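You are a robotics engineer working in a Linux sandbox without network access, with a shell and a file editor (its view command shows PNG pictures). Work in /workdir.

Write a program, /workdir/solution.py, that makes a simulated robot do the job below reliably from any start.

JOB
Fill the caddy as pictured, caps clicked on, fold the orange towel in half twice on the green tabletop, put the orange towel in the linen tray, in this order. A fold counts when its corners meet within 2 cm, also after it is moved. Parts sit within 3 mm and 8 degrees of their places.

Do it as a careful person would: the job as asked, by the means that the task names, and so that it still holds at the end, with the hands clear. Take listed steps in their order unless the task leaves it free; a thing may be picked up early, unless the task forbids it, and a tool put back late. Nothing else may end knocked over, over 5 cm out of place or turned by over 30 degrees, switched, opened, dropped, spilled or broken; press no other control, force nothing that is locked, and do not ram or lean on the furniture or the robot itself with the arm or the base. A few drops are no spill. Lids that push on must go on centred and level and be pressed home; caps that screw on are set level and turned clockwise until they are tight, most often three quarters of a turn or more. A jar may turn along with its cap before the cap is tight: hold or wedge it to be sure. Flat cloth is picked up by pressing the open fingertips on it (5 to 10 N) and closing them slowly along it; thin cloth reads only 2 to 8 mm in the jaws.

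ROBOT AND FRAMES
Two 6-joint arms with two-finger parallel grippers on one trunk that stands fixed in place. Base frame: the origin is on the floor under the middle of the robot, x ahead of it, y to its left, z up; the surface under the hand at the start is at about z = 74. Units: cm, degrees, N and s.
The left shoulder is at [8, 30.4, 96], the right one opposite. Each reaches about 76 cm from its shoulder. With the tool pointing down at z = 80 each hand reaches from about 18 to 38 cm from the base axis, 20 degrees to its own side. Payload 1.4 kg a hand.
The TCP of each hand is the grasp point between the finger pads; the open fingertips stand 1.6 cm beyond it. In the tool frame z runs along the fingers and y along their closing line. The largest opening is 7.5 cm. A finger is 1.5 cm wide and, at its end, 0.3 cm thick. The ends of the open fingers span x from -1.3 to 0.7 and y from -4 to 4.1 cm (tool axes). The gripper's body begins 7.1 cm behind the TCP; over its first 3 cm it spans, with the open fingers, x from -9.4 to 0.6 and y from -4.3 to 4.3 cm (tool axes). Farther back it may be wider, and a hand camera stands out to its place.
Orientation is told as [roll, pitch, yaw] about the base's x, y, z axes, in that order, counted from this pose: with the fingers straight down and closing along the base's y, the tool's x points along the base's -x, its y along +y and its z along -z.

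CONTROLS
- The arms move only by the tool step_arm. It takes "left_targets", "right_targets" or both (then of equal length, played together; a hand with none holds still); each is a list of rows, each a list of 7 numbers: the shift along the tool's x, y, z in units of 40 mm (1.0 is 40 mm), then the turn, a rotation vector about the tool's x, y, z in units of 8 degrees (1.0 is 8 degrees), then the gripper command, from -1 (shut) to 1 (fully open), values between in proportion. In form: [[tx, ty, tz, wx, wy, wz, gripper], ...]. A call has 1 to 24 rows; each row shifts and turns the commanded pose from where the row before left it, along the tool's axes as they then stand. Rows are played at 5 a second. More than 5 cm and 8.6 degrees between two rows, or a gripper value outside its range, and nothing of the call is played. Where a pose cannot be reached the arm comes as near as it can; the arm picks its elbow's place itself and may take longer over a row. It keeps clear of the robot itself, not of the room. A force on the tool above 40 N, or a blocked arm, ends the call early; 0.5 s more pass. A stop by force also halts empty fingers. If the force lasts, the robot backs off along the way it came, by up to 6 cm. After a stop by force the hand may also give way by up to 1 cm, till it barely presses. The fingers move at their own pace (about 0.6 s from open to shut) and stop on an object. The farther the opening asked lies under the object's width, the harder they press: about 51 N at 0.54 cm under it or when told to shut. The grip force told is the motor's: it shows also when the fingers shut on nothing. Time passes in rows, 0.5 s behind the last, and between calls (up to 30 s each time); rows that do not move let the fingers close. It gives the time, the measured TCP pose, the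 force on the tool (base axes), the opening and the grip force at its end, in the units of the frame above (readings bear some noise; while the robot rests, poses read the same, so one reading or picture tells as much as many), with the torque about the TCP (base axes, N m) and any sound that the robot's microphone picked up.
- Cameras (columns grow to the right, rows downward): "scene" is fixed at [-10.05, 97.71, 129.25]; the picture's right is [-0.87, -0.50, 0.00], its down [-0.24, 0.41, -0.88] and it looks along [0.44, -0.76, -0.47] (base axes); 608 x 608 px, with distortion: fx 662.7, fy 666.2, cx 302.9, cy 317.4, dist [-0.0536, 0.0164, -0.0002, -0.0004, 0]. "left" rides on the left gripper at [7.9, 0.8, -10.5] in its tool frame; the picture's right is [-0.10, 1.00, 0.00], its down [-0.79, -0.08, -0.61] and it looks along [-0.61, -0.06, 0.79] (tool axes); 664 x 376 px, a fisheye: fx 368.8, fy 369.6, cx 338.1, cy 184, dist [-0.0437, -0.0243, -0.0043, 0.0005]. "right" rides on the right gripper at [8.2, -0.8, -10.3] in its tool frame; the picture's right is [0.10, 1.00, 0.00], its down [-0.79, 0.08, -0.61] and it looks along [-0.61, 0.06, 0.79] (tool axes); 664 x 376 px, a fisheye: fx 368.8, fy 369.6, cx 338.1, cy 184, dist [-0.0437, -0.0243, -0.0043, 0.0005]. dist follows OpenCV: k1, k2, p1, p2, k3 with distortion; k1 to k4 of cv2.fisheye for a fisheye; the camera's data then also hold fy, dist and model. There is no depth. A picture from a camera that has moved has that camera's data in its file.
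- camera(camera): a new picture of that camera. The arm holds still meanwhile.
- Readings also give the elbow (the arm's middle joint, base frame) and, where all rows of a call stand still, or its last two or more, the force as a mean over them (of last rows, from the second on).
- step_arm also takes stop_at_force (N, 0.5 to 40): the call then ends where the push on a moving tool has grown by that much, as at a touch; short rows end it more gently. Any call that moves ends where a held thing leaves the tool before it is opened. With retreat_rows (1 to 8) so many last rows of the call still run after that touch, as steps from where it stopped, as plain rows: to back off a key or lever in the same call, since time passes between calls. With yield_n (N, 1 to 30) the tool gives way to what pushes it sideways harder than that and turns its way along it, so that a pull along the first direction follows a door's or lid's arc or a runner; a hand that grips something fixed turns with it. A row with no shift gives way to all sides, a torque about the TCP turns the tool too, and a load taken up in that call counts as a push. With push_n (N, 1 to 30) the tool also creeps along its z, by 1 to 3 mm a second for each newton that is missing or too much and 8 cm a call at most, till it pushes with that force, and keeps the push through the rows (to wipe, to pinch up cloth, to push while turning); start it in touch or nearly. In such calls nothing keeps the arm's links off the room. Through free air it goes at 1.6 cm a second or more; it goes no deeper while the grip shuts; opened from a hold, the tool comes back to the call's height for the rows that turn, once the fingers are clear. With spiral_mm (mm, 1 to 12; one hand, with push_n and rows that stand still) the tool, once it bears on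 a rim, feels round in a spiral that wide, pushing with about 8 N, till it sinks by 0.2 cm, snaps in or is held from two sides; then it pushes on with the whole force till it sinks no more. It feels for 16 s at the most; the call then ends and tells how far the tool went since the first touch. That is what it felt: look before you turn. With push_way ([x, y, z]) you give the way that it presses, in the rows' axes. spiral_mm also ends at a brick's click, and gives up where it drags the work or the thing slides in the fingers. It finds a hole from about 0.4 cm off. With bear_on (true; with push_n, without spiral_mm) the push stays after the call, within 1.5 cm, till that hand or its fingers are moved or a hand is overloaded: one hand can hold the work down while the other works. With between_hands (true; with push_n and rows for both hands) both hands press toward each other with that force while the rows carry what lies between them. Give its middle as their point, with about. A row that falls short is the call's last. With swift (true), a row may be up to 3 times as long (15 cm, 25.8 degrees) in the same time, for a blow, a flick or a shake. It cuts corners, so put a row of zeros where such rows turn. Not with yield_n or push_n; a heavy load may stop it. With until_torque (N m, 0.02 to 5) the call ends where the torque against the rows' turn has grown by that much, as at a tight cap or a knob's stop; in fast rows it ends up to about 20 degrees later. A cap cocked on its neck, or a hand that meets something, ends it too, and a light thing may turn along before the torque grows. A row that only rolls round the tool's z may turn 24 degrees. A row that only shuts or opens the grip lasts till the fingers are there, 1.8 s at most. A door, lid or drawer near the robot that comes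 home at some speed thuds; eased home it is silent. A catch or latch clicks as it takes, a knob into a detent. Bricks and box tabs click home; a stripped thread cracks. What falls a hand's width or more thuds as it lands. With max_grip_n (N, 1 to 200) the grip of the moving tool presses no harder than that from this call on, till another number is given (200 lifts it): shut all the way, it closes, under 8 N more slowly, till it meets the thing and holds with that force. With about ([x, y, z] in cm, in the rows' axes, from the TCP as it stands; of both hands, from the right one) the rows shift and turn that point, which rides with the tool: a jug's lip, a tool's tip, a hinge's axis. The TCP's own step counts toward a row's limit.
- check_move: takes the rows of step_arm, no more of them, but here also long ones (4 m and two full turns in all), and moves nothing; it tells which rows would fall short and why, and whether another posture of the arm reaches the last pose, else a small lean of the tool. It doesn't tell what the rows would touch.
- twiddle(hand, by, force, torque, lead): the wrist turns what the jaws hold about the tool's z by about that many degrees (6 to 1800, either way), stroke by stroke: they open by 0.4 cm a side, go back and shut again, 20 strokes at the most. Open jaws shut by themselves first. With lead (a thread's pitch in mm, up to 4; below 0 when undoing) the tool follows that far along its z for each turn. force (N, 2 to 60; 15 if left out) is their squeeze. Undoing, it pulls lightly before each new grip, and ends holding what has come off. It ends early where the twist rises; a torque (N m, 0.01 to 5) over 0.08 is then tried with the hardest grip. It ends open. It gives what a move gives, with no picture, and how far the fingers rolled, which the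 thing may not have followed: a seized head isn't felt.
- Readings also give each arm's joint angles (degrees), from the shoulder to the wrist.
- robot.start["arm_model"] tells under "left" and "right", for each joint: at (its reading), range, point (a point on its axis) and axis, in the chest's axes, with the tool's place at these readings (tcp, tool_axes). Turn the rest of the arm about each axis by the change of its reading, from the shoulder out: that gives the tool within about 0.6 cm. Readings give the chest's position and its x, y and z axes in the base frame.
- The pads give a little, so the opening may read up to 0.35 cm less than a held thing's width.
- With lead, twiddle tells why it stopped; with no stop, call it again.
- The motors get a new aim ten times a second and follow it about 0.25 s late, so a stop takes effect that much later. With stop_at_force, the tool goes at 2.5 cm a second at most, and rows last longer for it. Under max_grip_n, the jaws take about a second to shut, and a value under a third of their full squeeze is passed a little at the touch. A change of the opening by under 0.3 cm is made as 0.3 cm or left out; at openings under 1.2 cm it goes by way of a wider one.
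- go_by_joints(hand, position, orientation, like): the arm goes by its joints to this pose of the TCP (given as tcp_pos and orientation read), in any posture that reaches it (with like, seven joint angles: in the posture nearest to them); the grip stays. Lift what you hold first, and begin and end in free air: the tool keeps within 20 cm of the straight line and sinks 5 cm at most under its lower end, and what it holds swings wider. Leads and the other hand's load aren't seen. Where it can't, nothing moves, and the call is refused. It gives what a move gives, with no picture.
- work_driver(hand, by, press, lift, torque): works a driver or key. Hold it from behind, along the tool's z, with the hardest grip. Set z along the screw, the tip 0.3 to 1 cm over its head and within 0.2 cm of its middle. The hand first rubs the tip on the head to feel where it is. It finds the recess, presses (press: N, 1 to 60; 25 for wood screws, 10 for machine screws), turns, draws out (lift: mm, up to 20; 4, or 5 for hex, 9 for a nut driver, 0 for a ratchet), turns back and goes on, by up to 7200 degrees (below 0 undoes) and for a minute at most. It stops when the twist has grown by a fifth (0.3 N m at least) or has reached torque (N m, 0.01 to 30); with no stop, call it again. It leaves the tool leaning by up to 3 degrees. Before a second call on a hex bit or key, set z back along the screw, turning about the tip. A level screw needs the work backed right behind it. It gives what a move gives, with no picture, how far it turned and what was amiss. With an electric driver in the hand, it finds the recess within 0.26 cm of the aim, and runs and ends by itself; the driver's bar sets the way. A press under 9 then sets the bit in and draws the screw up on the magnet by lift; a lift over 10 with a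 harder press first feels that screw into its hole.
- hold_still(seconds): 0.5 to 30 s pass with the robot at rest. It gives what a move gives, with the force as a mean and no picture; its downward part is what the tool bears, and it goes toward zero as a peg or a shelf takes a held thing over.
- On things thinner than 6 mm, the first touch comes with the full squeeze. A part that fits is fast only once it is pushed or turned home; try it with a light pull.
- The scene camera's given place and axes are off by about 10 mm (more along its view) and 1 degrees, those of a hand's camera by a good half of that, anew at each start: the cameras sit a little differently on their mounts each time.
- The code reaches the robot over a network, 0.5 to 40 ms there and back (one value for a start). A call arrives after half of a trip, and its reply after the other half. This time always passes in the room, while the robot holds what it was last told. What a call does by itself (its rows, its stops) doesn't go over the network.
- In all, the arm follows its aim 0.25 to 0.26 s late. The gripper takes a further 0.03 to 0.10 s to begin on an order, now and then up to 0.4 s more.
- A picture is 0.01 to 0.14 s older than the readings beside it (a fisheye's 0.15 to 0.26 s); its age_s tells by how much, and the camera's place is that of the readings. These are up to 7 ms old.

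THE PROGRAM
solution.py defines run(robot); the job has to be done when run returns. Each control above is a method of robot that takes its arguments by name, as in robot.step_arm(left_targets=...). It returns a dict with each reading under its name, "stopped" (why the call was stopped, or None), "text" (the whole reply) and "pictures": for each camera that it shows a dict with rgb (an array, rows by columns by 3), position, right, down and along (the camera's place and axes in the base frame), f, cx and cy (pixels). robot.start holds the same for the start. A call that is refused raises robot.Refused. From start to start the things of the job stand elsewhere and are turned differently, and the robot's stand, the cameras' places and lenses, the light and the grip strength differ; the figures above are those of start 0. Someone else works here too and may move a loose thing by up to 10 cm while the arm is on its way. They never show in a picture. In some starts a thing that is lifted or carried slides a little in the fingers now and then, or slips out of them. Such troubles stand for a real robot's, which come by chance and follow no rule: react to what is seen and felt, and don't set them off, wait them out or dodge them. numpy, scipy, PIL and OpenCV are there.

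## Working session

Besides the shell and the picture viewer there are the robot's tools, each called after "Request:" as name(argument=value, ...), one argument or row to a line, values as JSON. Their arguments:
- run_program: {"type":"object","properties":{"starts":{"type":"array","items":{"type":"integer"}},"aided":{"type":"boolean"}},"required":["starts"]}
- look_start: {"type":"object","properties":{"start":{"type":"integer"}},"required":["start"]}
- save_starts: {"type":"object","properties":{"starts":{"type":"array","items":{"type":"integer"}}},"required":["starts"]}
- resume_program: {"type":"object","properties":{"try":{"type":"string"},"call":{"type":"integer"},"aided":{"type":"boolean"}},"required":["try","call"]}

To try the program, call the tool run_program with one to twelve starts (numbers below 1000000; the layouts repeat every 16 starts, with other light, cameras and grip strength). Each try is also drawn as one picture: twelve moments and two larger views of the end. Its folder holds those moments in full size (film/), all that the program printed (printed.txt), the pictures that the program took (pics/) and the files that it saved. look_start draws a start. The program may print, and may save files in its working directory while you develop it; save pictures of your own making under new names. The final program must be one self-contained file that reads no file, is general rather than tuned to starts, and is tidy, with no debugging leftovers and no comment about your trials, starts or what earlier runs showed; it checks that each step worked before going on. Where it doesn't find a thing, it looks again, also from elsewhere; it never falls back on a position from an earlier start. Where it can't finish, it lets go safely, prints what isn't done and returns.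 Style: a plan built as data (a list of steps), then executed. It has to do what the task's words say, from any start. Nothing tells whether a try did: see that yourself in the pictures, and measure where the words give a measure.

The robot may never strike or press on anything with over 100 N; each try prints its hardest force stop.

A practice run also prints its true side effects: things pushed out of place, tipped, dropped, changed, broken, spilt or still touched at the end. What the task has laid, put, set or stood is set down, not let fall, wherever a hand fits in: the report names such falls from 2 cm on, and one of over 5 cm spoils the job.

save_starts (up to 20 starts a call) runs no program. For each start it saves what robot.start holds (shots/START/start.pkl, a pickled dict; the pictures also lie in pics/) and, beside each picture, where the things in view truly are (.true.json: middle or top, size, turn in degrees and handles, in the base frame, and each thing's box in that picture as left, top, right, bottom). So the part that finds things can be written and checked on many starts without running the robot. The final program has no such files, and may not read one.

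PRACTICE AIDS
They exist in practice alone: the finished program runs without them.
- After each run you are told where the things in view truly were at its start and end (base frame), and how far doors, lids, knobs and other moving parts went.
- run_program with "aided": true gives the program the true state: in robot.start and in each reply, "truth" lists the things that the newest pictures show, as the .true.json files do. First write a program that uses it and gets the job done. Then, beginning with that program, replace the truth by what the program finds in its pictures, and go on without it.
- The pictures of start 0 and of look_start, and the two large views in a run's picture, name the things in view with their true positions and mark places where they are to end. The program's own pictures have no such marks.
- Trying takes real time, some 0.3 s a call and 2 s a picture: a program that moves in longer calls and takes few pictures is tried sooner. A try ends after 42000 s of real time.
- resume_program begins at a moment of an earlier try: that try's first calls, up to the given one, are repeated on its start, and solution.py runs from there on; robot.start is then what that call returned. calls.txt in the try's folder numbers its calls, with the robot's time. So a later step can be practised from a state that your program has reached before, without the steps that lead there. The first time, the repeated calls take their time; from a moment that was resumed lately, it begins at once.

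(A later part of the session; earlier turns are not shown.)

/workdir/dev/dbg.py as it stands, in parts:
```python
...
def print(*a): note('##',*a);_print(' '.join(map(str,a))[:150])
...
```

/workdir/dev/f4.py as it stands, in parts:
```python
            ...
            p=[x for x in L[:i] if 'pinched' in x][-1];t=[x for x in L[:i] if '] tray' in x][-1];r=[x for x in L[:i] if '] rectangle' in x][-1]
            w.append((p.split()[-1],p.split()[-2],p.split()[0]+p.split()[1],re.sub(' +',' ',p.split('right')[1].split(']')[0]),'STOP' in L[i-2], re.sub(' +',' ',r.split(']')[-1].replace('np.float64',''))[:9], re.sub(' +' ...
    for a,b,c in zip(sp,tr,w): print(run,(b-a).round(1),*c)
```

```bash
cd /workdir; cat src/50_reach.py; cat dev/full.py dev/tdbg.py; cat dev/res.py
```

```text
# ---------------------------------------------------------------- room for the hand

CRUISE = 90.0


@functools.lru_cache(maxsize=32)
def finger_points(opening):
    points = []
    for z in np.arange(1.65, -6.5, -0.8):
        back = np.interp(-z, (-1.65, 0.62, 2.9, 4.9, 5.6), (-0.75, -2.55, -4.7, -7.7, -9.6))
        thickness = np.interp(-z, (-1.65, 0.62, 3.0, 6.0), (0.3, 0.7, 1.6, 2.4))
        for x in np.linspace(back, 0.55, 2 + int(0.55 - back)):
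            outer = opening / 2 + np.interp(x, (back, 0.55), (0.3 + 0.25 * thickness, thickness))
            points += [(x, side * y, z) for side in (1, -1) for y in (opening / 2, outer)]
    return np.array(points)


def clearance(scene, T, opening, between=()):
    """How near the hand at T comes to anything but the table. The fingers may touch what is between them."""
    body = apply(T, HAND_BODY)
    points = np.vstack([body, apply(T, finger_points(round(opening, 1)))])
    gaps = [from_trunk(points) - 0.5, body[:, 2].min() - TABLE_Z - 0.8]
    if scene.caddy.found:
        local = apply(inverse(scene.caddy.pose()), points)
        gaps.append(np.maximum(0.8 * (7.5 + 0.73 * local[:, 2] - local[:, 0]), -34 - local[:, 1]).min())
    for thing in scene.things.values():
        if thing.found and not isinstance(thing.holder, Arm):
            local = apply(inverse(thing.pose()), body if thing in between else points)
            local = local[np.linalg.norm(local, axis=1) < 18]
            low = 2.1 if thing is scene.caddy else 0.0
            gaps += [piece.gap(local).min() for piece in thing.shape if len(local) and piece.high[2] > low]
    return min(gaps)


def bulk(arm, q):
    """Balls that make up an arm at these joint angles: their middles and radii."""
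    T, joints, _ = arm.kin.chain(q)
    hand = apply(T, np.vstack([HAND_BODY, finger_points(5.0)[::4]]))
    links = np.vstack([np.linspace(joints[i], joints[i + 1], count) for i, count in ((2, 9), (3, 3), (4, 3))])
    return np.vstack([hand, links]), np.r_[np.zeros(len(hand)), np.full(len(links), 4.5)]


def apart(arm, T, other, q=None):
    """How far an arm with its hand at T keeps from the other arm."""
    joints = arm.joints_for(T)
    if joints is None:
        return -math.inf
    (mine, sizes), (theirs, their_sizes) = bulk(arm, joints), bulk(other, other.here if q is None else q)
    return (cdist(mine, theirs) - sizes[:, None] - their_sizes).min()


def facing(arm, point):
    """The hand's most natural yaw at a point."""
    return float(np.clip(0.6 * bearing(point - arm.kin.points[0]), -45, 45))


def in_line_of_sight(scene, eye, point):
    """Whether neither the robot nor a tall thing stands between an eye and a point."""
    rays = unit(point + np.array([(0, 0, 0), (0, 0, TABLE_Z - point[2])]) - eye)
    solids = [(piece, np.eye(4)) for piece in FURNITURE]
    solids += [(piece, thing.pose()) for thing in scene.things.values() if thing.found and thing.height > 5
               and not isinstance(thing.holder, Arm) and norm((thing.pose()[:3, 3] - point)[:2]) > 2 for piece in thing.shape[:3]]
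    return all(piece.entry(apply(inverse(T), eye), rays @ T[:3, :3]).min() > norm(point - eye) for piece, T in solids)


def vantage(scene, arm, point, height, pitch=-5.0, yaw=None):
    """A free pose, with the TCP at a height, from which the hand's camera has a point well in view."""
    yaw = facing(arm, point) if yaw is None else yaw
    choices = itertools.product((0, 15, -15, 30, -30, 50, -50, 75, -75, 100, -100), (0, 10, -10, -20, 20), (25, 18, 32), (0, 4))
    hidden = []
    for turn, lean, angle, rise in sorted(choices, key=lambda c: abs(c[0]) + 1.5 * abs(c[1]) + 2 * abs(c[2] - 25) + 6 * c[3]):
        R = tool_axes(0, pitch + lean, yaw + turn)
        eye, ray = R @ arm.mount[:3, 3], R @ vec(-math.sin(math.radians(angle)), 0, math.cos(math.radians(angle)))
        if ray[2] < -0.3:
            T = pose(point - eye - ray * (point[2] - eye[2] - height - rise) / ray[2], R)
            clear = in_line_of_sight(scene, T[:3, 3] + eye, point)
            if (clear or not hidden) and clearance(scene, T, WIDEST) > 1.5 and arm.reaches(T):
                if clear:
                    return T
                hidden.append(T)
    if not hidden:
        raise Trouble(f"the {arm.name} hand finds no place to look at {point.round()} from")
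    return hidden[0]


# A grip: the height of the point taken on the thing, that point in the tool's frame, the jaws' width for each
# turn of the hand against the thing (None: any turn), the squeeze, the room beside the fingers, the best pitch,
# and the steepest pitch at which a thing held by its ends goes in well.
Grip = namedtuple("Grip", "height point widths force room pitch steepest", defaults=(90,))

# A hold: the hand's poses in the frames of the thing and of its seat, and the jaws' width on it and before.
Hold = namedtuple("Hold", "pick place width opening gaps cost")


def comfort(gap):
    return float(np.interp(gap, (-1, 0, 0.5, 1.5), (-6, -2, -0.4, 0)))


def choose_hold(scene, arm, thing, grip, base, seat, ways_in, shunned=()):
    """How to take a thing and seat it upright, with the most room for the hand at both ends and the fingers off the towel.

    ways_in are the poses, in the seat's frame, that the thing passes on its way there.
    """
    thin, lying, off_towel = thing.name == "coin", thing.pose(), scene.off_towel()
    between = (thing, thing.holder, None if base is scene.caddy else base)

    def best(at, turn, roll, pitch, opening, tried=()):
        ranked, upright = [], bearing(at[:3, 0])
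        for yaw in range(-120, 121, 10) if turn is None else [wrap(upright + turn)]:
            R = tool_axes(roll, pitch, yaw)
            T = pose(apply(at, (0, 0, grip.height)) - R @ grip.point, R)
            gap = clearance(scene, T, opening, between)
            repeats = sum(math.degrees(norm(rotvec(R @ other.T))) < 14 for other in tried)
            hidden = at is lying and not in_line_of_sight(scene, apply(T, arm.mount[:3, 3]) + 3 * UP, at[:3, 3] + UP)
            snag = max(0.0, 3 - off_towel(apply(T, finger_points(round(opening, 1))[:40])).min()) if at is lying else 0.0
            cost = abs(wrap(yaw - facing(arm, at[:3, 3]))) / 150 + 0.8 * repeats + 0.5 * (hidden + snag) - comfort(gap)
            ranked.append((cost, gap, T))
        for cost, gap, T in sorted(ranked, key=lambda entry: entry[0]):
            passed = [shifted(T, 5 * UP)] if at is lying else [at @ way @ inverse(at) @ T for way in ways_in]
            if gap > -0.6 and arm.reaches(T, *passed, margin=3.0):
                least = min(gap, clearance(scene, passed[-1], opening, between))
                return cost + comfort(gap) - comfort(least), least, inverse(at) @ T
        return math.inf, None, None

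    def cheapest(entries):
        return min(entries, key=lambda entry: entry[0])

    def taken(turns, width, roll, pitches):
        entries = []
        for room, turn, pitch in itertools.product((grip.room, 0.55 * grip.room), turns, pitches):
            opening = min(WIDEST, width + 2 * room)
            cost, gap, T = best(lying, turn, roll, pitch, opening, shunned)
            entries.append((cost + 0.6 * (grip.room - room) + abs(pitch - grip.pitch) / 120, gap, T, opening))
        return cheapest(entries)

    options, pitches = [], range(30, -51, -5)
    any_way = taken((0, 180), grip.widths[0], 0, pitches) if thin else None
    for (turn, width), pitch in itertools.product(grip.widths.items(), pitches):
        turns = [None] if turn is None else [turn, turn + 180]
        for roll in range(-12, 13, 3) if thin else (0, 8, -8) if turn else (0,):
            cost, gap, place = cheapest(best(seat, way, roll, pitch, width + 0.5) for way in turns)
            if place is not None:
                pick = any_way or taken(turns, width, roll, [pitch])
                cost += pick[0] + abs(pitch - grip.pitch) / 120 + abs(roll) / 30 + (0.3 if turn else 0.7 * (pitch > grip.steepest))
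                options.append((cost, Hold(pick[2], place, width, pick[3], (pick[1], gap), cost)))
    cost, hold = min(options, key=lambda entry: entry[0], default=(math.inf, None))
    return hold if cost < math.inf else None


def free_spots(scene, thing):
    """Places on the table that are easy to reach, the clearest first."""
    others = np.array([other.pose()[:3, 3] for other in scene.things.values() if other.found and other is not thing])
    others = np.vstack([others, apply(scene.caddy.pose(), lattice((-6, 6), (-11, 11), (0, 0), 4))])
    spots = lattice((30, 42), (10, 50), (TABLE_Z, TABLE_Z), 2.0)
    room = np.linalg.norm((spots[:, None] - others)[..., :2], axis=2).min(axis=1)
    worth = np.minimum(room, 11) - 0.1 * np.linalg.norm(spots - thing.pose()[:3, 3], axis=1)
    return [spots[i] for i in np.argsort(-worth) if scene.may_lie_at(spots[i] + (-3, 3, 0))]
def gap():
    C=truec()[:,:2];return round(float(cdist(C,C).max()),1)
_tell=tell
def tell(label=''): _tell(label+(' MAX %s'%gap() if 'orange towel' in TRUTH and gap()<12 else ''))
_finit=Folder.__init__
def _finit2(self,*a): _finit(self,*a);adopt(self,TDBG.get('snap'))
Folder.__init__=_finit2
def go_on(robot,runs=(),first=None,last=None,tries=None):
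    global Scene
    rig,sc,snap=begin(robot,runs);TDBG['snap']=snap;S=Scene;Scene=lambda r:sc;steps=plan(rig);Scene=S;n=[s.name for s in steps]
    steps=steps[n.index(first) if first else 0:n.index(last)+1 if last else None];n=[s.name for s in steps]
    steps=[s._replace(needs=s.needs if s.needs in n else None,tries=tries or s.tries) for s in steps]
    try: print('left:',execute(steps))
    finally: dump()
TDBG={'n':0,'k':0,'obj':None}
class Counted:
    def __init__(s,robot): s.r=robot
    def __getattr__(s,name):
        f=getattr(s.r,name)
        if name in('start','Refused'): return f
        def g(**k):
            TDBG['n']+=1;r=f(**k)
            for t in r.get('truth') or []: TRUTH[t['name']]=t
            return r
        return g
_snapshot=snapshot
def snapshot(sc):
    d=_snapshot(sc);d['call']=TDBG['n']+1;o=TDBG['obj']
    if o is not None:
        d['state']={k:copy.deepcopy({a.name:x and tuple(x) for a,x in v.items()} if k=='taken' else v) for k,v in vars(o).items() if k not in('rig','scene','hands','left','right','arms','poor_folds')}
    return d
def note(*a): _print('  [%d c%d]'%(len(SNAPS)-1,SNAPS[-1]['call'] if SNAPS else 0),*a,file=LOG,flush=True)
def truec(): return np.array(TRUTH['orange towel']['own_corners'])
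def tell(label=''):
    t=TRUTH.get('orange towel');rig=TDBG['rig'];f=lambda v:' '.join('%.1f'%x for x in v)
    hands=['L',f(tip_of(rig.left)),rig.left.width,'R',f(tip_of(rig.right)),rig.right.width]
    if t is None: return note(label,*hands)
    C=truec();note(label,' | '.join(map(f,C)),'sides',f(np.linalg.norm(C-np.roll(C,-1,0),axis=1)),'open',t['lies_open'],*hands)
def shot(label=''):
    r=TDBG['rig'].robot.camera(camera='scene');cv2.imwrite('s%03d.png'%TDBG['k'],np.asarray(r['pictures']['scene']['rgb'])[...,::-1]);tell('s%d %s'%(TDBG['k'],label));TDBG['k']+=1
def begin(robot,runs=()):
    """a fresh rig, or the state of the snapshot that the try is resumed from"""
    if len(robot.start.get('pictures') or ())>1:
        rig=Rig(Counted(robot));TDBG['rig']=rig;return rig,Scene(rig),None
    if not robot.start.get('pictures'):
        rig,sc,snap=resumed(robot,[RESUME[:2]]);rig.robot=Counted(robot);TDBG['rig']=rig;TDBG['n']=RESUME[2]
        for a in rig.arms: a.read(robot.start);a.restart(a.q);a.adrift=True;a.opening=a.width
        for a in rig.arms: rig.rise(a,a.pose()[2,3]+3)
        for t in snap['truth']: TRUTH[t['name']]=t
        return rig,sc,snap
    name,pic=next(iter(robot.start['pictures'].items()))
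    def unlike(run,i): return np.abs(cv2.imread('/workdir/runs/%s/r%03d.png'%(run,i))[...,::-1].astype(float)-pic['rgb']).mean()
    close=[(run,i) for run in runs for i,s in enumerate(pickle.load(open('/workdir/runs/%s/snaps.pkl'%run,'rb'))) if norm(vec(*s['pic']['position'])-pic['position'])<0.3]
    rig,sc,snap=resumed(robot,[min(close,key=lambda e:unlike(*e))]);rig.robot=Counted(robot);TDBG['rig']=rig;TDBG['n']=snap.get('call',0)
    for t in snap['truth']: TRUTH[t['name']]=t
    return rig,sc,snap
def adopt(obj,snap):
    TDBG['obj']=obj
    for k,v in (snap or {}).get('state',{}).items(): setattr(obj,k,{getattr(obj.rig,a):x and Corner(*x) for a,x in v.items()} if k=='taken' else v)
    return obj
def resumed(robot,runs):
    class F: start=pickle.load(open('/workdir/shots/0/start.pkl','rb'))
    rig=Rig(F);sc=Scene(rig);rig.robot=robot
    name,pic=next(iter((robot.start.get('pictures') or {0:{'position':0}}).items()))
    allsn=[(norm(vec(*s['pic']['position'])-pic['position']),run,i,s) for run,i in runs for s in [pickle.load(open('/workdir/runs/%s/snaps.pkl'%run,'rb'))[i]]]
    d,run,i,snap=min(allsn,key=lambda e:e[0]);note('resumed',run,i,d)
    n=len(snap['mean']);sc.mean[:n]=snap['mean'];sc.cov[:n,:n]=snap['cov']
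    for a in rig.arms: vars(a).update(copy.deepcopy(snap['arms'][a.name]))
    for n,(h,o,pl,se) in snap['things'].items():
        t=sc.things[n];t.holder=None if h is None else sc.things.get(h) or getattr(rig,h);t.offset=o;t.placed=pl;t.seated=se
    if 'bare' in snap: sc.bare=np.unpackbits(snap['bare'])[:sc.bare.size].reshape(sc.bare.shape)>0
    if 'cloth' in snap: sc.cloth=snap['cloth'].astype(float)
    return rig,sc,snap
```

```bash
cd /workdir; show(){ sed 's/array//g;s/np.float64//g;s/  */ /g' runs/$1/log.txt | grep -v "\] corners" | awk -v a=$2 -v b=$3 '{n=$1; gsub(/\[/,"",n); if (n+0>=a && n+0<=b) print}' | cut -c1-175; echo; }; show 092_start81 216 234; show 092_start90 139 150;  show 092_start90 350 356; show 092_start83 170 176; show 092_start86 145 151; show 089_start79 165 169
```

```text
 [216 c940] stack right 0 [54.76 -9.57] 22.3 [ 0. 22. -82.67]
 [216 c940] pinched right [ 48.91 -17.16] 22 0 1.45
 [216 c940] s44 taken out MAX 2.4 35.8 15.7 77.2 | 37.9 15.0 80.6 | 35.8 15.5 78.8 | 35.6 15.5 78.1 sides 4.1 2.8 0.7 0.9 open 0.14 L 30.2 44.0 97.6 7.46 R 37.6 5.0 89.2 7.47
 [216 c940] ## see that it lies folded: forced
 [216 c940] check_in_tray:2612 < attempt:2648
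 [216 c940] STEP slide the tray aside
 [218 c956] tray [ 51.99 -24.57] -67.61037437117535 [ 42.08 -47.39] -17.600472535099215 [50.9, -25.0, 76.2]
 [218 c956] tray wall 0.29 22 22
 [219 c963] tray [ 42.14 -47.17] -17.690100702582214 [ 42.08 -47.39] -17.600472535099215 [40.9, -47.3, 76.2]
 [220 c965] benches [(([35., -2.]), 0, (5.1)), (([27., -3.]), 0, (4.2))] [32.23 9.75 74. ] [ 42.14 -47.17 -17.69]
 [220 c965] STEP stand the coin holder aside
 [220 c965] STEP spread the towel
 [225 c979] pinched left [29.24 6.39] -51 0 0.4
 [225 c979] s45 one hand MAX 5.1 27.4 -5.5 121.2 | 31.6 -2.6 125.1 | 30.4 -5.2 124.8 | 28.7 -5.6 124.2 sides 6.4 2.9 1.8 3.3 open 0.1 L 30.5 -6.9 131.9 0.34 R 28.6 -42.0 97.7 
 [225 c979] trailed MAX 3.8 29.9 44.0 74.3 | 33.0 46.2 74.3 | 31.6 46.3 74.4 | 32.4 43.8 74.4 sides 3.8 1.4 2.6 2.5 open 0.18 L 30.1 47.3 82.9 0.32 R 28.6 -42.0 97.7 7.47
 [227 c992] ## spread the towel: the right hand gets no hold of the towel
 [227 c992] take_end:2211 < take_tail:2301 < seek_long_edge:2348 < spread:2333 < attempt:2648
 [227 c992] STEP spread the towel
 [232 c1012] pinched left [34.67 17.51] -139 0 0.89
 [232 c1012] s46 one hand MAX 3.7 31.7 -7.1 118.1 | 35.2 -8.3 109.2 | 34.0 -6.5 110.0 | 34.3 -7.6 115.9 sides 9.6 2.3 6.0 3.4 open 0.08 L 30.7 -6.9 131.9 0.82 R 28.8 -42.6 97.
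 [232 c1012] trailed MAX 8.6 25.9 42.7 74.3 | 27.8 34.3 74.3 | 27.5 35.4 74.3 | 26.6 41.3 74.3 sides 8.6 1.1 6.0 1.6 open 0.18 L 30.2 47.1 82.9 0.82 R 28.8 -42.6 97.6 7.36
 [234 c1025] ## spread the towel: the right hand gets no hold of the towel
 [234 c1025] take_end:2211 < take_tail:2301 < seek_long_edge:2348 < spread:2333 < attempt:2648
 [234 c1025] STEP spread the towel

 [139 c466] stack right 0 [ 51.02 -23.29] 0.4 [ 0. 22. -89.55]
 [139 c466] pinched right [ 42.76 -28.16] 0 0 1.65
 [139 c466] s10 taken out MAX 5.9 45.7 4.3 77.7 | 45.9 4.5 78.3 | 47.0 2.9 78.8 | 42.6 6.9 76.4 sides 0.7 2.0 6.4 4.2 open 0.17 L 30.3 44.1 97.5 7.5 R 40.0 -4.4 88.7 7.48
 [139 c466] ## see that it lies folded: forced
 [139 c466] check_in_tray:2612 < attempt:2648
 [139 c466] STEP slide the tray aside
 [141 c482] tray [ 42.88 -36.15] -89.52662597926903 [ 56.49 -54.54] 9.89919433951519 [42.8, -36.5, 76.2]
 [141 c482] tray wall 0.29 29 29
 [142 c490] tray [ 56.5 -54.67] 8.797621158529012 [ 56.49 -54.54] 9.89919433951519 [56.5, -55.0, 76.2]
 [143 c492] benches [(([37., -3.]), 0, (6.5)), (([ 31., -14.]), 0, (5.5))] [37. 2. 74.] [ 56.5 -54.67 8.8 ]
 [143 c492] STEP stand the coin holder aside
 [143 c492] STEP spread the towel
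 [148 c506] pinched left [33.27 -2.64] -64 0 0.73
 [148 c506] s11 one hand MAX 11.1 38.5 -11.7 113.9 | 35.7 -2.4 97.2 | 33.9 -1.6 96.2 | 37.6 -9.8 113.8 sides 19.3 2.2 19.8 2.1 open 0.11 L 36.3 -3.9 131.9 0.4 R 28.5 -42.3 97.
 [148 c506] trailed MAX 8.0 43.3 30.7 76.4 | 39.4 24.8 74.4 | 40.6 28.0 74.3 | 42.0 32.4 76.3 sides 7.3 3.4 5.0 2.1 open 0.24 L 43.5 49.6 83.0 0.4 R 28.5 -42.3 97.6 7.48
 [150 c519] ## spread the towel: the right hand gets no hold of the towel
 [150 c519] take_end:2211 < take_tail:2301 < seek_long_edge:2348 < spread:2333 < attempt:2648
 [150 c519] STEP spread the towel

 [354 c1640] pinched left [36.34 7.1 ] -88 0 0.64
 [354 c1640] s92 one hand MAX 4.0 42.8 -4.0 122.8 | 38.8 -3.6 120.7 | 39.8 -3.6 121.2 | 41.4 -2.7 122.7 sides 4.5 1.1 2.4 1.9 open 0.1 L 36.8 -4.2 131.7 0.51 R 28.1 -41.9 97.4
 [354 c1640] trailed MAX 10.8 46.5 45.6 74.3 | 42.4 36.1 74.2 | 50.6 36.9 74.3 | 44.0 45.5 74.3 sides 10.3 8.2 10.8 2.5 open 0.21 L 43.6 50.1 83.2 0.37 R 28.1 -41.9 97.4 7.5
 [356 c1653] ## spread the towel: the right hand gets no hold of the towel
 [356 c1653] take_end:2211 < take_tail:2301 < seek_long_edge:2348 < spread:2333 < attempt:2648
 [356 c1653] STEP spread the towel

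 [171 c586] pinched right [34.72 9.25] 22 -5 0.29
 [171 c586] span 49.967883281437494 48.74342571308139
 [171 c586] s15 hang 23.7 11.4 104.9 | 26.4 -32.7 90.6 | 28.5 -31.1 92.9 | 22.3 11.5 106.6 sides 46.4 3.5 45.2 2.2 open 0.24 L 23.9 11.4 103.3 0.42 R 23.8 -36.1 103.0 0.29
 [171 c586] s16 laid 51.2 8.4 79.7 | 53.0 -31.5 74.3 | 58.8 -32.0 74.4 | 49.8 8.3 81.4 sides 40.3 5.8 41.9 2.2 open 0.37 L 51.2 7.5 78.0 0.42 R 51.0 -31.9 77.8 0.29
 [173 c606] s17 one hand MAX 9.4 25.6 12.9 78.3 | 31.0 12.1 118.4 | 22.1 9.2 125.3 | 31.2 6.8 80.9 sides 40.5 11.6 45.4 8.7 open 0.08 L 30.1 44.1 97.5 7.48 R 28.3 7.9 131.9 0.
 [173 c606] trailed 29.3 0.8 74.6 | 58.9 -35.6 75.0 | 63.3 -37.7 74.3 | 34.9 -1.0 74.6 sides 46.9 4.9 46.4 5.9 open 0.4 L 30.1 44.1 97.5 7.48 R 56.5 -38.0 82.8 0.29
 [176 c619] ASTRAY ["left hand out of reach, approached as far as the arm can: row 2 (row 2: the arm would meet the robot's body; short by 1.0 cm and 2.0 degrees)"] [([ 0.32, 
 [176 c619] ## spread the towel: the arm did not follow
 [176 c619] send:414 < play:431 < pinch:1987 < take_tip:2202 < <genexpr>:2210 < take_end:2210 < take_tail:2301 < seek_long_edge:2348 < spread:2333 < attempt:2648
 [176 c619] STEP spread the towel

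 [148 c514] pinched left [39.47 6.58] -102 0 0.48
 [148 c514] s11 one hand MAX 5.4 28.2 -7.2 130.2 | 25.7 -2.4 102.9 | 28.3 -4.7 94.5 | 27.7 -7.3 130.8 sides 27.8 9.1 36.4 0.8 open 0.09 L 26.4 -8.7 132.1 0.44 R 28.4 -42.2 97.
 [148 c514] trailed 33.5 43.4 78.5 | 27.6 32.4 74.3 | 27.0 23.0 74.3 | 33.6 44.8 79.8 sides 13.2 9.4 23.4 1.9 open 0.25 L 33.3 44.5 83.0 0.44 R 28.4 -42.2 97.6 7.46
 [150 c527] NEAR right 0.6995917944862047 [31.82 18.38 80.68]
 [151 c529] ## spread the towel: the right hand cannot reach [32.4 20.2 78.6]
 [151 c529] along:296 < line:303 < move:437 < pinch:1986 < take_tip:2202 < <genexpr>:2210 < take_end:2210 < take_tail:2301 < seek_long_edge:2348 < spread:2333 < attempt:2648
 [151 c529] STEP spread the towel

 [166 c623] s21 one hand 22.6 7.2 86.6 | 23.5 3.9 128.7 | 28.3 1.1 118.7 | 20.8 13.6 82.6 sides 42.2 11.4 38.9 7.8 open 0.11 L 30.2 44.1 97.4 7.52 R 27.6 7.6 133.3 0.28
 [166 c623] trailed 35.5 -4.5 74.3 | 51.8 -41.5 85.9 | 57.0 -28.5 74.3 | 27.6 1.6 74.3 sides 42.1 18.2 42.1 10.0 open 0.48 L 30.2 44.1 97.4 7.52 R 56.3 -37.9 82.9 0.28
 [169 c636] ASTRAY ["left hand out of reach, approached as far as the arm can: row 2 (row 2: the arm would meet the robot's body; short by 0.8 cm and 1.0 degrees)"] [([ 0.56, 
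 [169 c636] ## spread the towel: the arm did not follow
 [169 c636] send:414 < play:431 < pinch:1946 < take_tip:2160 < <genexpr>:2168 < take_end:2168 < take_tail:2259 < spread:2302 < attempt:2545
 [169 c636] STEP spread the towel
```

```bash
cd /workdir; cat > dev/f5.py <<'E'
"""rounds and calls of each spreading"""
import glob,re,sys
for f in sorted(sum((glob.glob('runs/%s*/log.txt'%a) for a in sys.argv[1:]),[])):
    out=[];cur=None
    for l in open(f):
        m=re.match(r'\s*\[(\d+) c(\d+)\] (.*)',l)
        if not m: continue
        t=m.group(3)
        if t.startswith('STEP spread') and cur is None: cur=[int(m.group(2)),''];
        if cur is not None:
            if t.startswith('span'): cur[1]+=' %.0f'%float(t.split()[2])
            if t.startswith('trailed'): cur[1]+=' T'
            if t.startswith('## spread'): cur[1]+=' X'
            if t.startswith('STEP fold the towel once'): cur[1]+=' |'
            if t.startswith('there') or t.startswith('## left'): out.append('%d calls:%s'%(int(m.group(2))-cur[0],cur[1]));cur=None
    print(f.split('/')[1]);[print('   ',o) for o in out]
E
python3 dev/f5.py 087 088 089 091 092
```

```text
087_start68
    279 calls: T 57 44 T 59 46 T 60 45 T 59 47 47 |
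087_start74
    229 calls: T 59 47 T 58 46 T 55 47 47 |
088_start72
    124 calls: T 58 46 47 48 |
    480 calls: T 45 T 53 50 T 54 T 58 49 T 59 T 52 48 T 60 45 47 46 |
    250 calls: T 51 48 T 48 T 56 48 47 47 46 |
    268 calls: T 46 T 53 X T X X T 61 46 48 |
088_start75
    95 calls: T 54 44 48 |
089_start73
    98 calls: T 57 44 48 |
089_start76
    154 calls: T 57 47 47 49 47 |
089_start78
    249 calls: T 56 45 T 59 47 46 48 47 48 |
    147 calls: T 59 T 58 46 47 |
089_start79
    196 calls: T 50 T 55 48 47 48 48 |
    296 calls: T 47 T 51 T X T 59 47 47 47 48 |
091_start108
    135 calls: T 58 46 46 | 46 48
    182 calls: T 50 T 52 46 47 | 47 48
091_start85
    162 calls: T 57 44 47 47 | 47 47
091_start87
    250 calls: T 56 46 T 57 46 47 46 48 47 |
091_start88
    301 calls: T 56 44 47 47 47 | 47 47 48 47 48 47
092_start80
    330 calls: T 59 47 47 47 48 47 | 47 48 48 48 46 49
    431 calls: T 46 T 50 X T 52 X T 48 X T 53 47 T 57 X T 48 T X X X X
092_start81
    556 calls: T 53 49 T 60 40 T 51 45 T 49 T 55 46 T 56 T 53 44 46 47 48 | 48 47
    278 calls: T X T X T 59 T 60 46 47 46 | 47 47
    473 calls: T 51 45 T 56 42 59 51 T 47 T 54 39 T 59 46 T 59 48 47 |
092_start82
    993 calls: T 47 T 53 52 46 T 56 T 56 T 50 T 52 47 T 53 T 54 T 55 49 T 53 47 T 49 X T 46 T 59 44 T 59 48 48 | 48 47 47 47 47 48
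    213 calls: T 57 47 48 47 47 | 47 47
092_start83
    170 calls: T 52 46 48 47 | 47 47
    401 calls: T 49 T X T 46 T 57 47 T 58 47 T 60 48 46 | 46 47
    303 calls: T 52 47 T 55 46 T 60 T 56 47 48 | 47 47
092_start86
    99 calls: T 57 44 48 |
    348 calls: T X T 56 37 T 40 T 50 T 58 43 48 | 47 48 48 48
    306 calls: T 45 T 48 T 59 47 T 54 42 T 55 45 48 |
092_start90
    98 calls: T 59 48 48 |
    390 calls: T X T 50 T 59 47 T 55 T 58 T 56 43 47 47 | 47 47
    693 calls: T 45 T 59 48 T 58 T 60 T 55 42 T 55 45 T 55 T 55 47 T 54 T 58 48 48 | 48 48 47 47
    283 calls: T X T 57 46 T 57 46 T 60 46 48 |
```

```bash
cd /workdir; cat dev/f1.py; python3 dev/f1.py 091 092 | cut -c1-200; grep -h "\] breadth\|\] overhangs\|STEP fold the towel once" runs/09[12]*/log.txt | sed 's/  */ /g' | awk '/STEP/{printf "\n"} !/STEP/{ $1="";$2=""; gsub(/overhangs|breadth|step|[\[\]]|\([0-9]+,/,""); printf "%s", $0}' | sed 's/  */ /g;s/)//g' | cut -c1-260
```

```text
import glob,re,sys,numpy as np
def parse(l):
    m=re.search(r'((?:-?[\d.]+ ){3}\| (?:-?[\d.]+ ){3}\| (?:-?[\d.]+ ){3}\| (?:-?[\d.]+ ){3})sides.* L (.*) R (.*)',l)
    if not m: return None
    C=np.array([[float(x) for x in p.split()] for p in m.group(1).split('|')])
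    return C,np.array(m.group(2).split(),float),np.array(m.group(3).split(),float)
for f in sorted(glob.glob('runs/0[6-9]*/log.txt')+glob.glob('runs/[1-9]*/log.txt')):
    L=open(f).read().splitlines();there=None;pin={}
    for l in L:
        m=re.search(r'pinched (left|right) .*\] (-?\d+) (-?\d+) ([\d.]+)',l)
        if m: pin[m.group(1)]=float(m.group(4))
        if re.search(r'\] there ',l): there=parse(l)
        if re.search(r's\d+ folded',l) and there is not None and parse(l):
            C,_,_=parse(l);T,HL,HR=there;out=[]
            for H in (HL,HR):
                i=np.argsort(np.linalg.norm(T-H[:3],axis=1));top,bot=sorted(i[:2],key=lambda k:-T[k,2]);out.append((top,bot,H))
            al=C[out[0][1]]-C[out[1][1]];al[2]=0;al/=np.linalg.norm(al);o=np.cross(al,[0,0,1])
            s=f.split('/')[1]
            for (top,bot,H),n in zip(out,('left','right')):
                s+=' | w %.2f/%.2f held(out %.1f al %.1f z %.1f) short %.1f -> out %.1f al %.1f z %.1f flap %.1f'%(pin.get(n,0),H[3],(T[top]-H[:3])@o,(T[top]-H[:3])@al,T[top,2]-H[2],(T[bot]-T[top])@o,(C[top]-C[bot])@o,(C[top]-C[bot])@al,C[top,2]-74,(C[top]-T[top])@o)
            print(s,'idx',out[0][0],out[1][0]);there=None
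067_start36 | w 0.00/0.41 held(out -0.3 al 0.6 z 2.1) short 3.5 -> out 0.5 al -0.5 z 0.7 flap 3.9 | w 0.00/0.41 held(out 3.3 al -1.2 z 0.1) short -3.2 -> out -0.2 al -1.1 z 1.6 flap 0.1 idx 3 1
068_start36 | w 0.00/0.41 held(out -0.2 al 0.5 z 2.0) short 3.3 -> out 0.5 al 0.9 z 0.6 flap 3.8 | w 0.00/0.41 held(out 0.2 al -0.7 z 0.0) short 3.1 -> out 0.7 al 0.8 z 1.8 flap 4.0 idx 3 2
069_start36 | w 0.00/0.41 held(out -0.2 al 0.6 z 2.1) short 2.9 -> out 0.8 al 0.7 z 0.6 flap 3.7 | w 0.00/0.41 held(out 0.1 al -0.6 z 0.0) short 2.9 -> out 1.0 al 0.8 z 1.9 flap 4.1 idx 3 2
073_start50 | w 0.42/0.42 held(out 0.3 al 0.9 z 0.0) short 3.6 -> out 0.4 al -0.3 z 1.7 flap 4.0 | w 0.46/0.42 held(out -0.7 al -0.9 z 0.5) short 3.8 -> out -0.8 al -0.2 z 1.3 flap 2.9 idx 3 2
074_start50 | w 0.42/0.42 held(out 0.4 al 1.0 z -0.1) short 3.6 -> out 0.4 al -0.6 z 1.8 flap 4.2 | w 0.00/0.42 held(out -0.7 al -1.0 z 0.5) short 3.8 -> out -1.0 al -0.4 z 1.2 flap 2.6 idx 3 2
078_start50 | w 0.42/0.42 held(out 0.4 al 1.0 z 0.0) short 3.6 -> out 0.2 al 0.4 z 1.5 flap 3.8 | w 0.00/0.42 held(out -0.8 al -1.0 z 0.5) short 3.7 -> out -0.6 al 0.4 z 1.3 flap 3.0 idx 3 2
081_start64 | w 0.42/0.40 held(out 1.7 al 2.0 z 0.0) short 3.9 -> out -0.1 al 0.5 z 1.3 flap 3.9 | w 0.40/0.40 held(out 2.1 al -0.8 z -0.5) short 4.2 -> out 0.3 al 0.3 z 1.6 flap 4.2 idx 0 1
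081_start70 | w 0.39/0.39 held(out 0.4 al 1.7 z -0.3) short 3.7 -> out 0.1 al 0.7 z 1.4 flap 3.9 | w 0.42/0.42 held(out 0.7 al -0.2 z 0.1) short 3.8 -> out 0.3 al 0.3 z 1.6 flap 4.1 idx 0 1
085_start50 | w 0.42/0.42 held(out 0.3 al 1.0 z 0.0) short 3.9 -> out -0.2 al 1.1 z 1.4 flap 3.8 | w 0.00/0.42 held(out -0.7 al -1.0 z 0.5) short 3.8 -> out -0.7 al 1.0 z 1.2 flap 3.2 idx 3 2
086_start65 | w 0.42/0.41 held(out 0.2 al 0.6 z 0.1) short 4.0 -> out 0.2 al 0.7 z 1.4 flap 4.1 | w 0.41/0.41 held(out -0.9 al -1.3 z -0.2) short 3.7 -> out 0.3 al 0.7 z 1.5 flap 3.9 idx 3 2
086_start67 | w 0.30/0.30 held(out -0.4 al 1.0 z 0.4) short 4.0 -> out -1.3 al 0.6 z 1.2 flap 2.5 | w 0.37/0.33 held(out 0.3 al 0.0 z 0.5) short 3.9 -> out -1.5 al 1.1 z 1.7 flap 2.4 idx 0 1
087_start68 | w 0.40/0.40 held(out -0.1 al 1.5 z -0.1) short 3.8 -> out -0.1 al 1.6 z 1.7 flap 3.8 | w 0.40/0.40 held(out 0.1 al 0.1 z 1.6) short 4.0 -> out 0.4 al 1.4 z 1.5 flap 4.4 idx 0 1
087_start74 | w 0.42/0.40 held(out 0.7 al -0.1 z 1.0) short 3.7 -> out -3.8 al 0.6 z 4.6 flap -0.1 | w 0.81/0.45 held(out 0.4 al -1.1 z -0.1) short 4.4 -> out -3.5 al 2.0 z 1.5 flap 1.0 idx 3 2
088_start72 | w 0.45/0.42 held(out 0.3 al 0.7 z 0.1) short 4.3 -> out -0.0 al 1.3 z 1.0 flap 4.4 | w 0.42/0.40 held(out -1.2 al -1.8 z -0.1) short 3.9 -> out 0.5 al 1.0 z 1.5 flap 4.4 idx 3 2
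088_start72 | w 0.40/0.40 held(out 0.2 al 0.3 z 0.9) short 4.0 -> out -1.3 al 0.9 z 1.9 flap 2.6 | w 0.42/0.42 held(out -1.1 al -1.6 z -0.3) short 4.1 -> out -1.9 al 1.8 z 0.9 flap 2.2 idx 1 0
088_start72 | w 0.42/0.42 held(out 0.3 al 0.6 z -0.1) short 3.9 -> out -1.7 al 1.0 z 2.4 flap 2.4 | w 0.47/0.47 held(out -1.0 al -1.7 z 1.0) short 3.6 -> out -1.1 al 1.5 z 1.0 flap 2.2 idx 1 0
088_start72 | w 0.42/0.40 held(out 0.3 al 0.3 z 0.0) short 4.0 -> out -1.0 al 0.9 z 2.4 flap 3.1 | w 0.42/0.40 held(out -1.2 al -0.9 z 0.4) short 3.9 -> out -1.7 al 1.2 z 0.9 flap 2.1 idx 1 0
088_start75 | w 0.41/0.39 held(out 1.0 al 1.0 z 0.0) short 4.3 -> out -0.4 al 1.3 z 1.2 flap 3.9 | w 0.42/0.42 held(out 0.7 al -1.2 z 0.2) short 3.7 -> out 0.4 al 1.1 z 1.3 flap 4.1 idx 0 1
089_start73 | w 0.42/0.42 held(out -1.7 al 1.8 z 0.1) short 4.0 -> out -0.2 al 1.0 z 1.3 flap 3.9 | w 0.44/0.42 held(out 0.7 al -0.7 z 0.2) short 3.8 -> out 0.5 al 1.2 z 2.0 flap 4.3 idx 0 1
089_start76 | w 0.37/0.36 held(out -1.0 al 1.4 z 2.0) short 3.5 -> out 0.2 al 0.5 z 0.8 flap 3.5 | w 0.44/0.42 held(out -0.6 al -0.6 z 0.3) short 3.8 -> out 0.4 al 1.6 z 1.4 flap 4.1 idx 0 1
089_start78 | w 0.35/0.25 held(out -0.6 al -0.9 z 2.2) short 3.6 -> out -6.4 al 0.7 z 3.3 flap -2.8 | w 0.42/0.42 held(out -0.5 al -0.9 z 0.0) short 3.9 -> out -5.8 al 1.2 z 1.5 flap -1.9 idx 3 2
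089_start78 | w 0.42/0.42 held(out -0.7 al 1.4 z -0.1) short 3.3 -> out 0.1 al 0.7 z 1.8 flap 3.6 | w 0.42/0.42 held(out -0.5 al -0.6 z 1.3) short 3.2 -> out 0.2 al 1.1 z 1.4 flap 3.4 idx 0 1
089_start79 | w 0.40/0.36 held(out 0.5 al 0.1 z 1.1) short 3.6 -> out -0.5 al 1.3 z 1.5 flap 3.1 | w 0.32/0.32 held(out -0.5 al 0.6 z 0.6) short 2.8 -> out -0.6 al 1.2 z 1.0 flap 2.1 idx 3 2
089_start79 | w 0.44/0.40 held(out 0.4 al 1.7 z 0.0) short 3.8 -> out -0.2 al 1.2 z 1.6 flap 3.9 | w 0.36/0.36 held(out -0.6 al -0.1 z 0.0) short 3.0 -> out 1.2 al 1.3 z 1.2 flap 4.2 idx 3 2
091_start108 | w 0.40/0.40 held(out -1.2 al 0.6 z 0.4) short 3.8 -> out -0.8 al 1.0 z 1.7 flap 3.0 | w 0.38/0.36 held(out -0.5 al -0.3 z 1.6) short 2.7 -> out 1.6 al 1.3 z 1.3 flap 4.3 idx 3 2
091_start108 | w 0.43/0.41 held(out -1.1 al 1.4 z -0.3) short 3.9 -> out -0.1 al 1.1 z 1.5 flap 4.2 | w 0.47/0.47 held(out -0.6 al -0.2 z 1.3) short 3.9 -> out 0.4 al 0.8 z 1.5 flap 4.3 idx 0 1
091_start85 | w 0.39/0.39 held(out -1.1 al 3.1 z 0.1) short 3.9 -> out -0.2 al 1.5 z 1.0 flap 3.8 | w 0.39/0.39 held(out 1.2 al 0.5 z 2.2) short 2.9 -> out 0.3 al 1.6 z 1.4 flap 3.3 idx 0 1
091_start87 | w 0.39/0.39 held(out 0.7 al 0.7 z 1.4) short 3.9 -> out -0.4 al 1.3 z 1.0 flap 3.4 | w 0.41/0.41 held(out 1.4 al -0.4 z 0.0) short 3.8 -> out 0.7 al 1.7 z 1.4 flap 4.5 idx 3 2
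091_start88 | w 0.38/0.38 held(out 0.5 al -0.0 z 0.0) short 2.9 -> out 0.1 al 0.8 z 1.8 flap 3.5 | w 0.50/0.50 held(out -1.0 al -1.4 z 0.4) short 3.2 -> out 0.4 al 1.4 z 1.1 flap 3.5 idx 3 2
092_start80 | w 0.32/0.32 held(out 1.8 al 1.3 z 0.7) short 2.7 -> out -0.8 al 1.3 z 1.0 flap 1.7 | w 0.40/0.40 held(out 2.1 al 0.5 z 2.4) short 3.2 -> out -0.2 al 0.6 z 0.9 flap 2.8 idx 0 1
092_start81 | w 0.40/0.40 held(out 0.1 al 0.8 z 0.0) short 4.1 -> out -0.4 al 1.4 z 1.6 flap 3.9 | w 0.40/0.39 held(out -0.8 al -1.3 z -0.1) short 3.8 -> out 0.3 al 1.3 z 1.1 flap 4.2 idx 3 2
092_start81 | w 0.38/0.38 held(out 0.2 al 0.2 z 0.0) short 3.5 -> out -1.5 al 0.8 z 2.7 flap 2.5 | w 0.40/0.39 held(out -0.7 al -1.0 z 0.7) short 3.4 -> out -0.5 al 1.7 z 1.2 flap 2.6 idx 1 0
092_start81 | w 0.46/0.45 held(out 0.2 al 0.1 z 0.5) short 4.1 -> out -0.5 al 0.8 z 1.7 flap 3.6 | w 0.40/0.38 held(out -0.9 al -1.3 z -0.1) short 3.7 -> out -0.1 al 1.4 z 2.1 flap 3.5 idx 3 2
092_start82 | w 0.28/0.28 held(out 0.6 al -1.3 z 2.1) short 3.2 -> out -0.2 al 0.9 z 1.3 flap 3.0 | w 0.42/0.39 held(out -0.9 al -1.8 z -0.2) short 3.9 -> out 0.3 al 1.2 z 1.3 flap 4.3 idx 3 2
092_start82 | w 0.39/0.39 held(out 0.3 al 0.4 z 0.0) short 3.7 -> out -0.0 al 1.1 z 1.5 flap 3.7 | w 0.45/0.42 held(out -1.1 al -1.2 z 1.2) short 4.2 -> out -0.7 al 1.5 z 1.2 flap 3.5 idx 2 3
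092_start83 | w 0.42/0.40 held(out -0.4 al 2.1 z 0.1) short 4.0 -> out -0.7 al 1.6 z 1.4 flap 3.3 | w 0.44/0.24 held(out 0.4 al 0.1 z 0.7) short 2.9 -> out -0.4 al 1.3 z 1.2 flap 2.4 idx 3 2
092_start83 | w 0.42/0.37 held(out -0.4 al 1.9 z -0.2) short 3.7 -> out -0.2 al 0.7 z 1.8 flap 3.7 | w 0.40/0.35 held(out 0.4 al -0.0 z 0.7) short 3.1 -> out -0.2 al 0.8 z 1.5 flap 2.8 idx 3 2
092_start83 | w 0.40/0.40 held(out -0.4 al 2.0 z 0.5) short 3.9 -> out -0.3 al 1.8 z 0.7 flap 3.6 | w 0.40/0.40 held(out 0.4 al -0.3 z 0.0) short 4.1 -> out -0.4 al 1.8 z 2.5 flap 3.6 idx 0 1
092_start86 | w 0.42/0.40 held(out 0.2 al 2.0 z -0.1) short 4.3 -> out -0.3 al 1.1 z 1.3 flap 3.9 | w 0.42/0.42 held(out 0.8 al -0.3 z 0.1) short 4.0 -> out 0.1 al 1.2 z 1.8 flap 4.1 idx 0 1
092_start86 | w 0.44/0.42 held(out 0.2 al 2.2 z 0.0) short 4.7 -> out -1.0 al 1.3 z 2.0 flap 3.7 | w 0.42/0.42 held(out 0.9 al -0.4 z 0.0) short 3.5 -> out 0.4 al 1.1 z 1.2 flap 4.3 idx 1 0
092_start86 | w 0.42/0.40 held(out 0.3 al 1.9 z 0.4) short 4.2 -> out -0.4 al 2.1 z 1.1 flap 3.8 | w 0.40/0.38 held(out 0.9 al -0.2 z 0.1) short 4.0 -> out 0.4 al 1.3 z 1.7 flap 4.3 idx 2 3
092_start90 | w 0.40/0.40 held(out 0.7 al 0.4 z -0.2) short 4.2 -> out -0.3 al 0.9 z 1.0 flap 3.9 | w 0.37/0.37 held(out 0.3 al 0.0 z 1.6) short 3.9 -> out 0.2 al 1.3 z 1.1 flap 4.0 idx 0 1
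092_start90 | w 0.44/0.37 held(out 0.7 al 0.5 z 0.0) short 3.8 -> out -0.1 al 0.9 z 1.2 flap 3.9 | w 0.40/0.37 held(out 0.2 al -1.0 z 1.0) short 4.1 -> out -0.7 al 1.7 z 1.1 flap 3.3 idx 2 3
092_start90 | w 0.40/0.40 held(out 0.6 al 0.7 z 0.1) short 3.7 -> out -0.0 al 0.2 z 1.5 flap 3.9 | w 0.42/0.40 held(out 0.2 al -0.7 z 1.4) short 3.6 -> out -0.4 al 0.9 z 1.2 flap 3.3 idx 2 3
092_start90 | w 0.40/0.40 held(out 0.7 al 0.8 z 0.0) short 4.2 -> out -0.8 al 1.4 z 2.2 flap 3.4 | w 0.40/0.37 held(out 0.2 al -1.6 z 0.7) short 3.9 -> out 0.1 al 1.1 z 1.1 flap 4.1 idx 1 0

 left 1.74, 0.02 right 1.65, 0.19 left 1.77, 0.13 right 1.7, 0.1 left 0.8, 0.04 right -0.2, 0.1 left -1.06, 0.76 right -0.62, 1.59 left -0.66, 0.45 right -0.69, 1.53 14.25 0.0
 left 1.82, 0.14 right 1.49, 0.47 left 0.29, 0.27 right -0.05, 0.22 left -0.05, 0.28 right -0.32, 0.19 left -0.87, 0.66 right -0.25, 0.41 left -0.79, 0.65 right -0.18, 0.28 15.19 0.0 15.63 0.0 15.19 0.0 15.19 2.8 15.26 1.4 15.74 0.0
 left 1.33, 0.3 right 2.16, -0.11 left 0.18, 0.05 right 2.1, -0.02 left -0.38, 0.05 right 0.5, 0.03 left -1.25, 0.66 right 0.18, 0.29 left -1.18, 0.67 right 0.16, 0.17 15.46 0.0 14.85 0.0 15.46 0.0 15.46 3.3 16.02 0.0 16.35 0.0
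 left -0.22, 0.2 right -0.21, 0.16 left 0.07, 0.15 right -0.15, 0.17 left -0.71, 0.32 right 0.12, 0.72 left -0.7, 0.27 right 0.05, 0.65 14.99 0.0 14.93 0.0 14.99 0.0 14.99 3.3 15.06 0.0 15.52 0.0
 left 1.47, 0.1 right 1.45, 0.34 left 1.62, 0.26 right 1.74, 0.11 left 1.03, 0.19 right 0.34, 0.07 left -1.47, 1.15 right 0.53, 0.46 left -1.46, 1.13 right 0.57, 0.3 14.64 0.0 14.68 1.2 14.64 0.0 14.64 3.3 14.63 0.0 15.65 0.0
 left 1.63, 0.07 right 1.82, 0.03 left 3.23, 0.3 right 2.54, 0.27 left 1.27, 0.25 right 1.64, 0.29 left 0.29, 0.37 right -0.29, 0.31 14.41 0.0 14.23 0.0
 left 1.35, 0.09 right 1.55, 0.29 left 1.57, 0.13 right 1.81, 0.07 left -0.07, 0.09 right -0.04, 0.16 left -0.84, 0.43 right 0.24, -0.07 14.75 0.0 15.25 0.0 14.75 0.0 14.75 3.3 16.0 0.0 15.66 0.0
 left 1.62, 0.17 right 1.15, 0.14 left 1.27, 0.23 right 1.89, 0.04 left -0.18, 0.11 right 0.15, 0.03 left -1.21, 0.89 right 0.6, -0.46 14.43 0.0 14.59 1.6 14.43 0.0 14.43 3.3 16.56 0.0
 left -0.05, 0.09 right -0.03, -0.0 left 0.07, 0.03 right -0.08, 0.02 left -1.12, 0.74 right 0.49, -0.2 15.04 0.0 15.23 0.0 15.04 0.0 15.04 3.2 15.95 0.0 15.71 0.0
 left 1.2, 0.03 right 1.81, 0.15 left 1.9, 0.07 right 1.64, 0.27 left 0.51, 0.06 right -0.09, 0.24 left -1.25, 1.04 right -0.12, 0.06 14.39 0.0 15.27 0.0 14.39 0.0 14.39 0.0 16.03 0.0 15.62 0.0
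 left 1.79, 0.14 right 1.61, 0.13 left 1.58, 0.11 right 1.54, 0.27 left -0.15, 0.17 right 0.23, 0.27 left -0.95, 0.42 right 0.49, -0.05 15.1 0.0 14.54 0.0 15.1 0.0 15.1 3.3 14.87 0.0 15.0 0.0
 left 1.87, 0.3 right 0.89, 0.3 left 1.61, 0.02 right 1.95, -0.19 left 0.02, 0.02 right 0.76, 0.03 left -1.03, 0.72 right 0.18, -0.03 14.59 0.0 14.15 1.2
 left 2.05, 0.09 right 1.69, 0.02 left -0.25, 0.18 right -0.16, 0.23 left 0.06, 0.11 right -0.27, 0.13 left -1.05, 0.78 right -0.06, -0.03 14.86 0.0 14.76 0.0 14.86 0.0 14.86 0.0 15.3 0.0 15.64 0.0
 left 1.92, 0.18 right 1.75, 0.13 left 1.7, 0.22 right 1.57, 0.12 left -0.3, 0.26 right -0.34, 0.13 left -0.95, 0.7 right -0.1, -0.07 14.87 0.0 14.96 1.2 14.87 0.0 14.87 2.8 15.49 0.0 15.89 0.0
 left -0.04, 0.21 right 0.02, -0.02 left -0.13, 0.09 right -0.15, 0.01 left -1.1, 0.82 right 0.11, 0.07 14.96 0.0 15.1 0.0 14.96 0.0 14.96 3.3 15.13 1.1 15.51 0.0
 left 1.92, -0.13 right 1.6, 0.04 left -0.06, 0.19 right -0.13, 0.1 left 0.1, 0.08 right -0.49, 0.07 left -1.24, 1.14 right -0.27, 0.25 14.34 0.0
 left -0.06, 0.2 right -0.18, 0.07 left -0.33, 0.15 right -0.33, 0.13 left -1.01, 0.86 right -0.19, 0.12 14.75 0.0 14.99 0.0 14.75 0.0 14.75 3.0 14.84 0.0 15.84 0.0
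 left -0.18, 0.07 right 0.04, 0.06 left -0.29, 0.03 right -0.12, 0.03 left -1.08, 0.69 right 0.02, 0.13 14.9 0.0 15.42 0.0 14.9 0.0 14.9 1.7 15.77 1.4 16.0 0.0
 left 1.48, 0.19 right 1.7, 0.14 left 1.72, 0.04 right 1.53, 0.26 left -0.34, 0.07 right 0.19, 0.19 left -0.95, 0.55 right 0.34, -0.01 15.18 0.0 14.32 0.0
 left 1.07, 0.24 right 1.74, 0.08 left 1.95, -0.0 right 1.41, 0.23 left -0.11, 0.09 right 0.0, 0.25 left -1.17, 0.82 right 0.04, -0.03 15.14 0.0 14.39 0.0 15.14 0.0 15.14 3.2 16.65 1.3
 left -0.27, 0.15 right -0.13, 0.25 left -0.23, 0.01 right -0.28, 0.24 left -1.48, 0.99 right 0.12, 0.02 14.99 0.0 15.37 1.3 14.99 0.0 14.99 2.1 15.89 0.0 15.66 0.0
```

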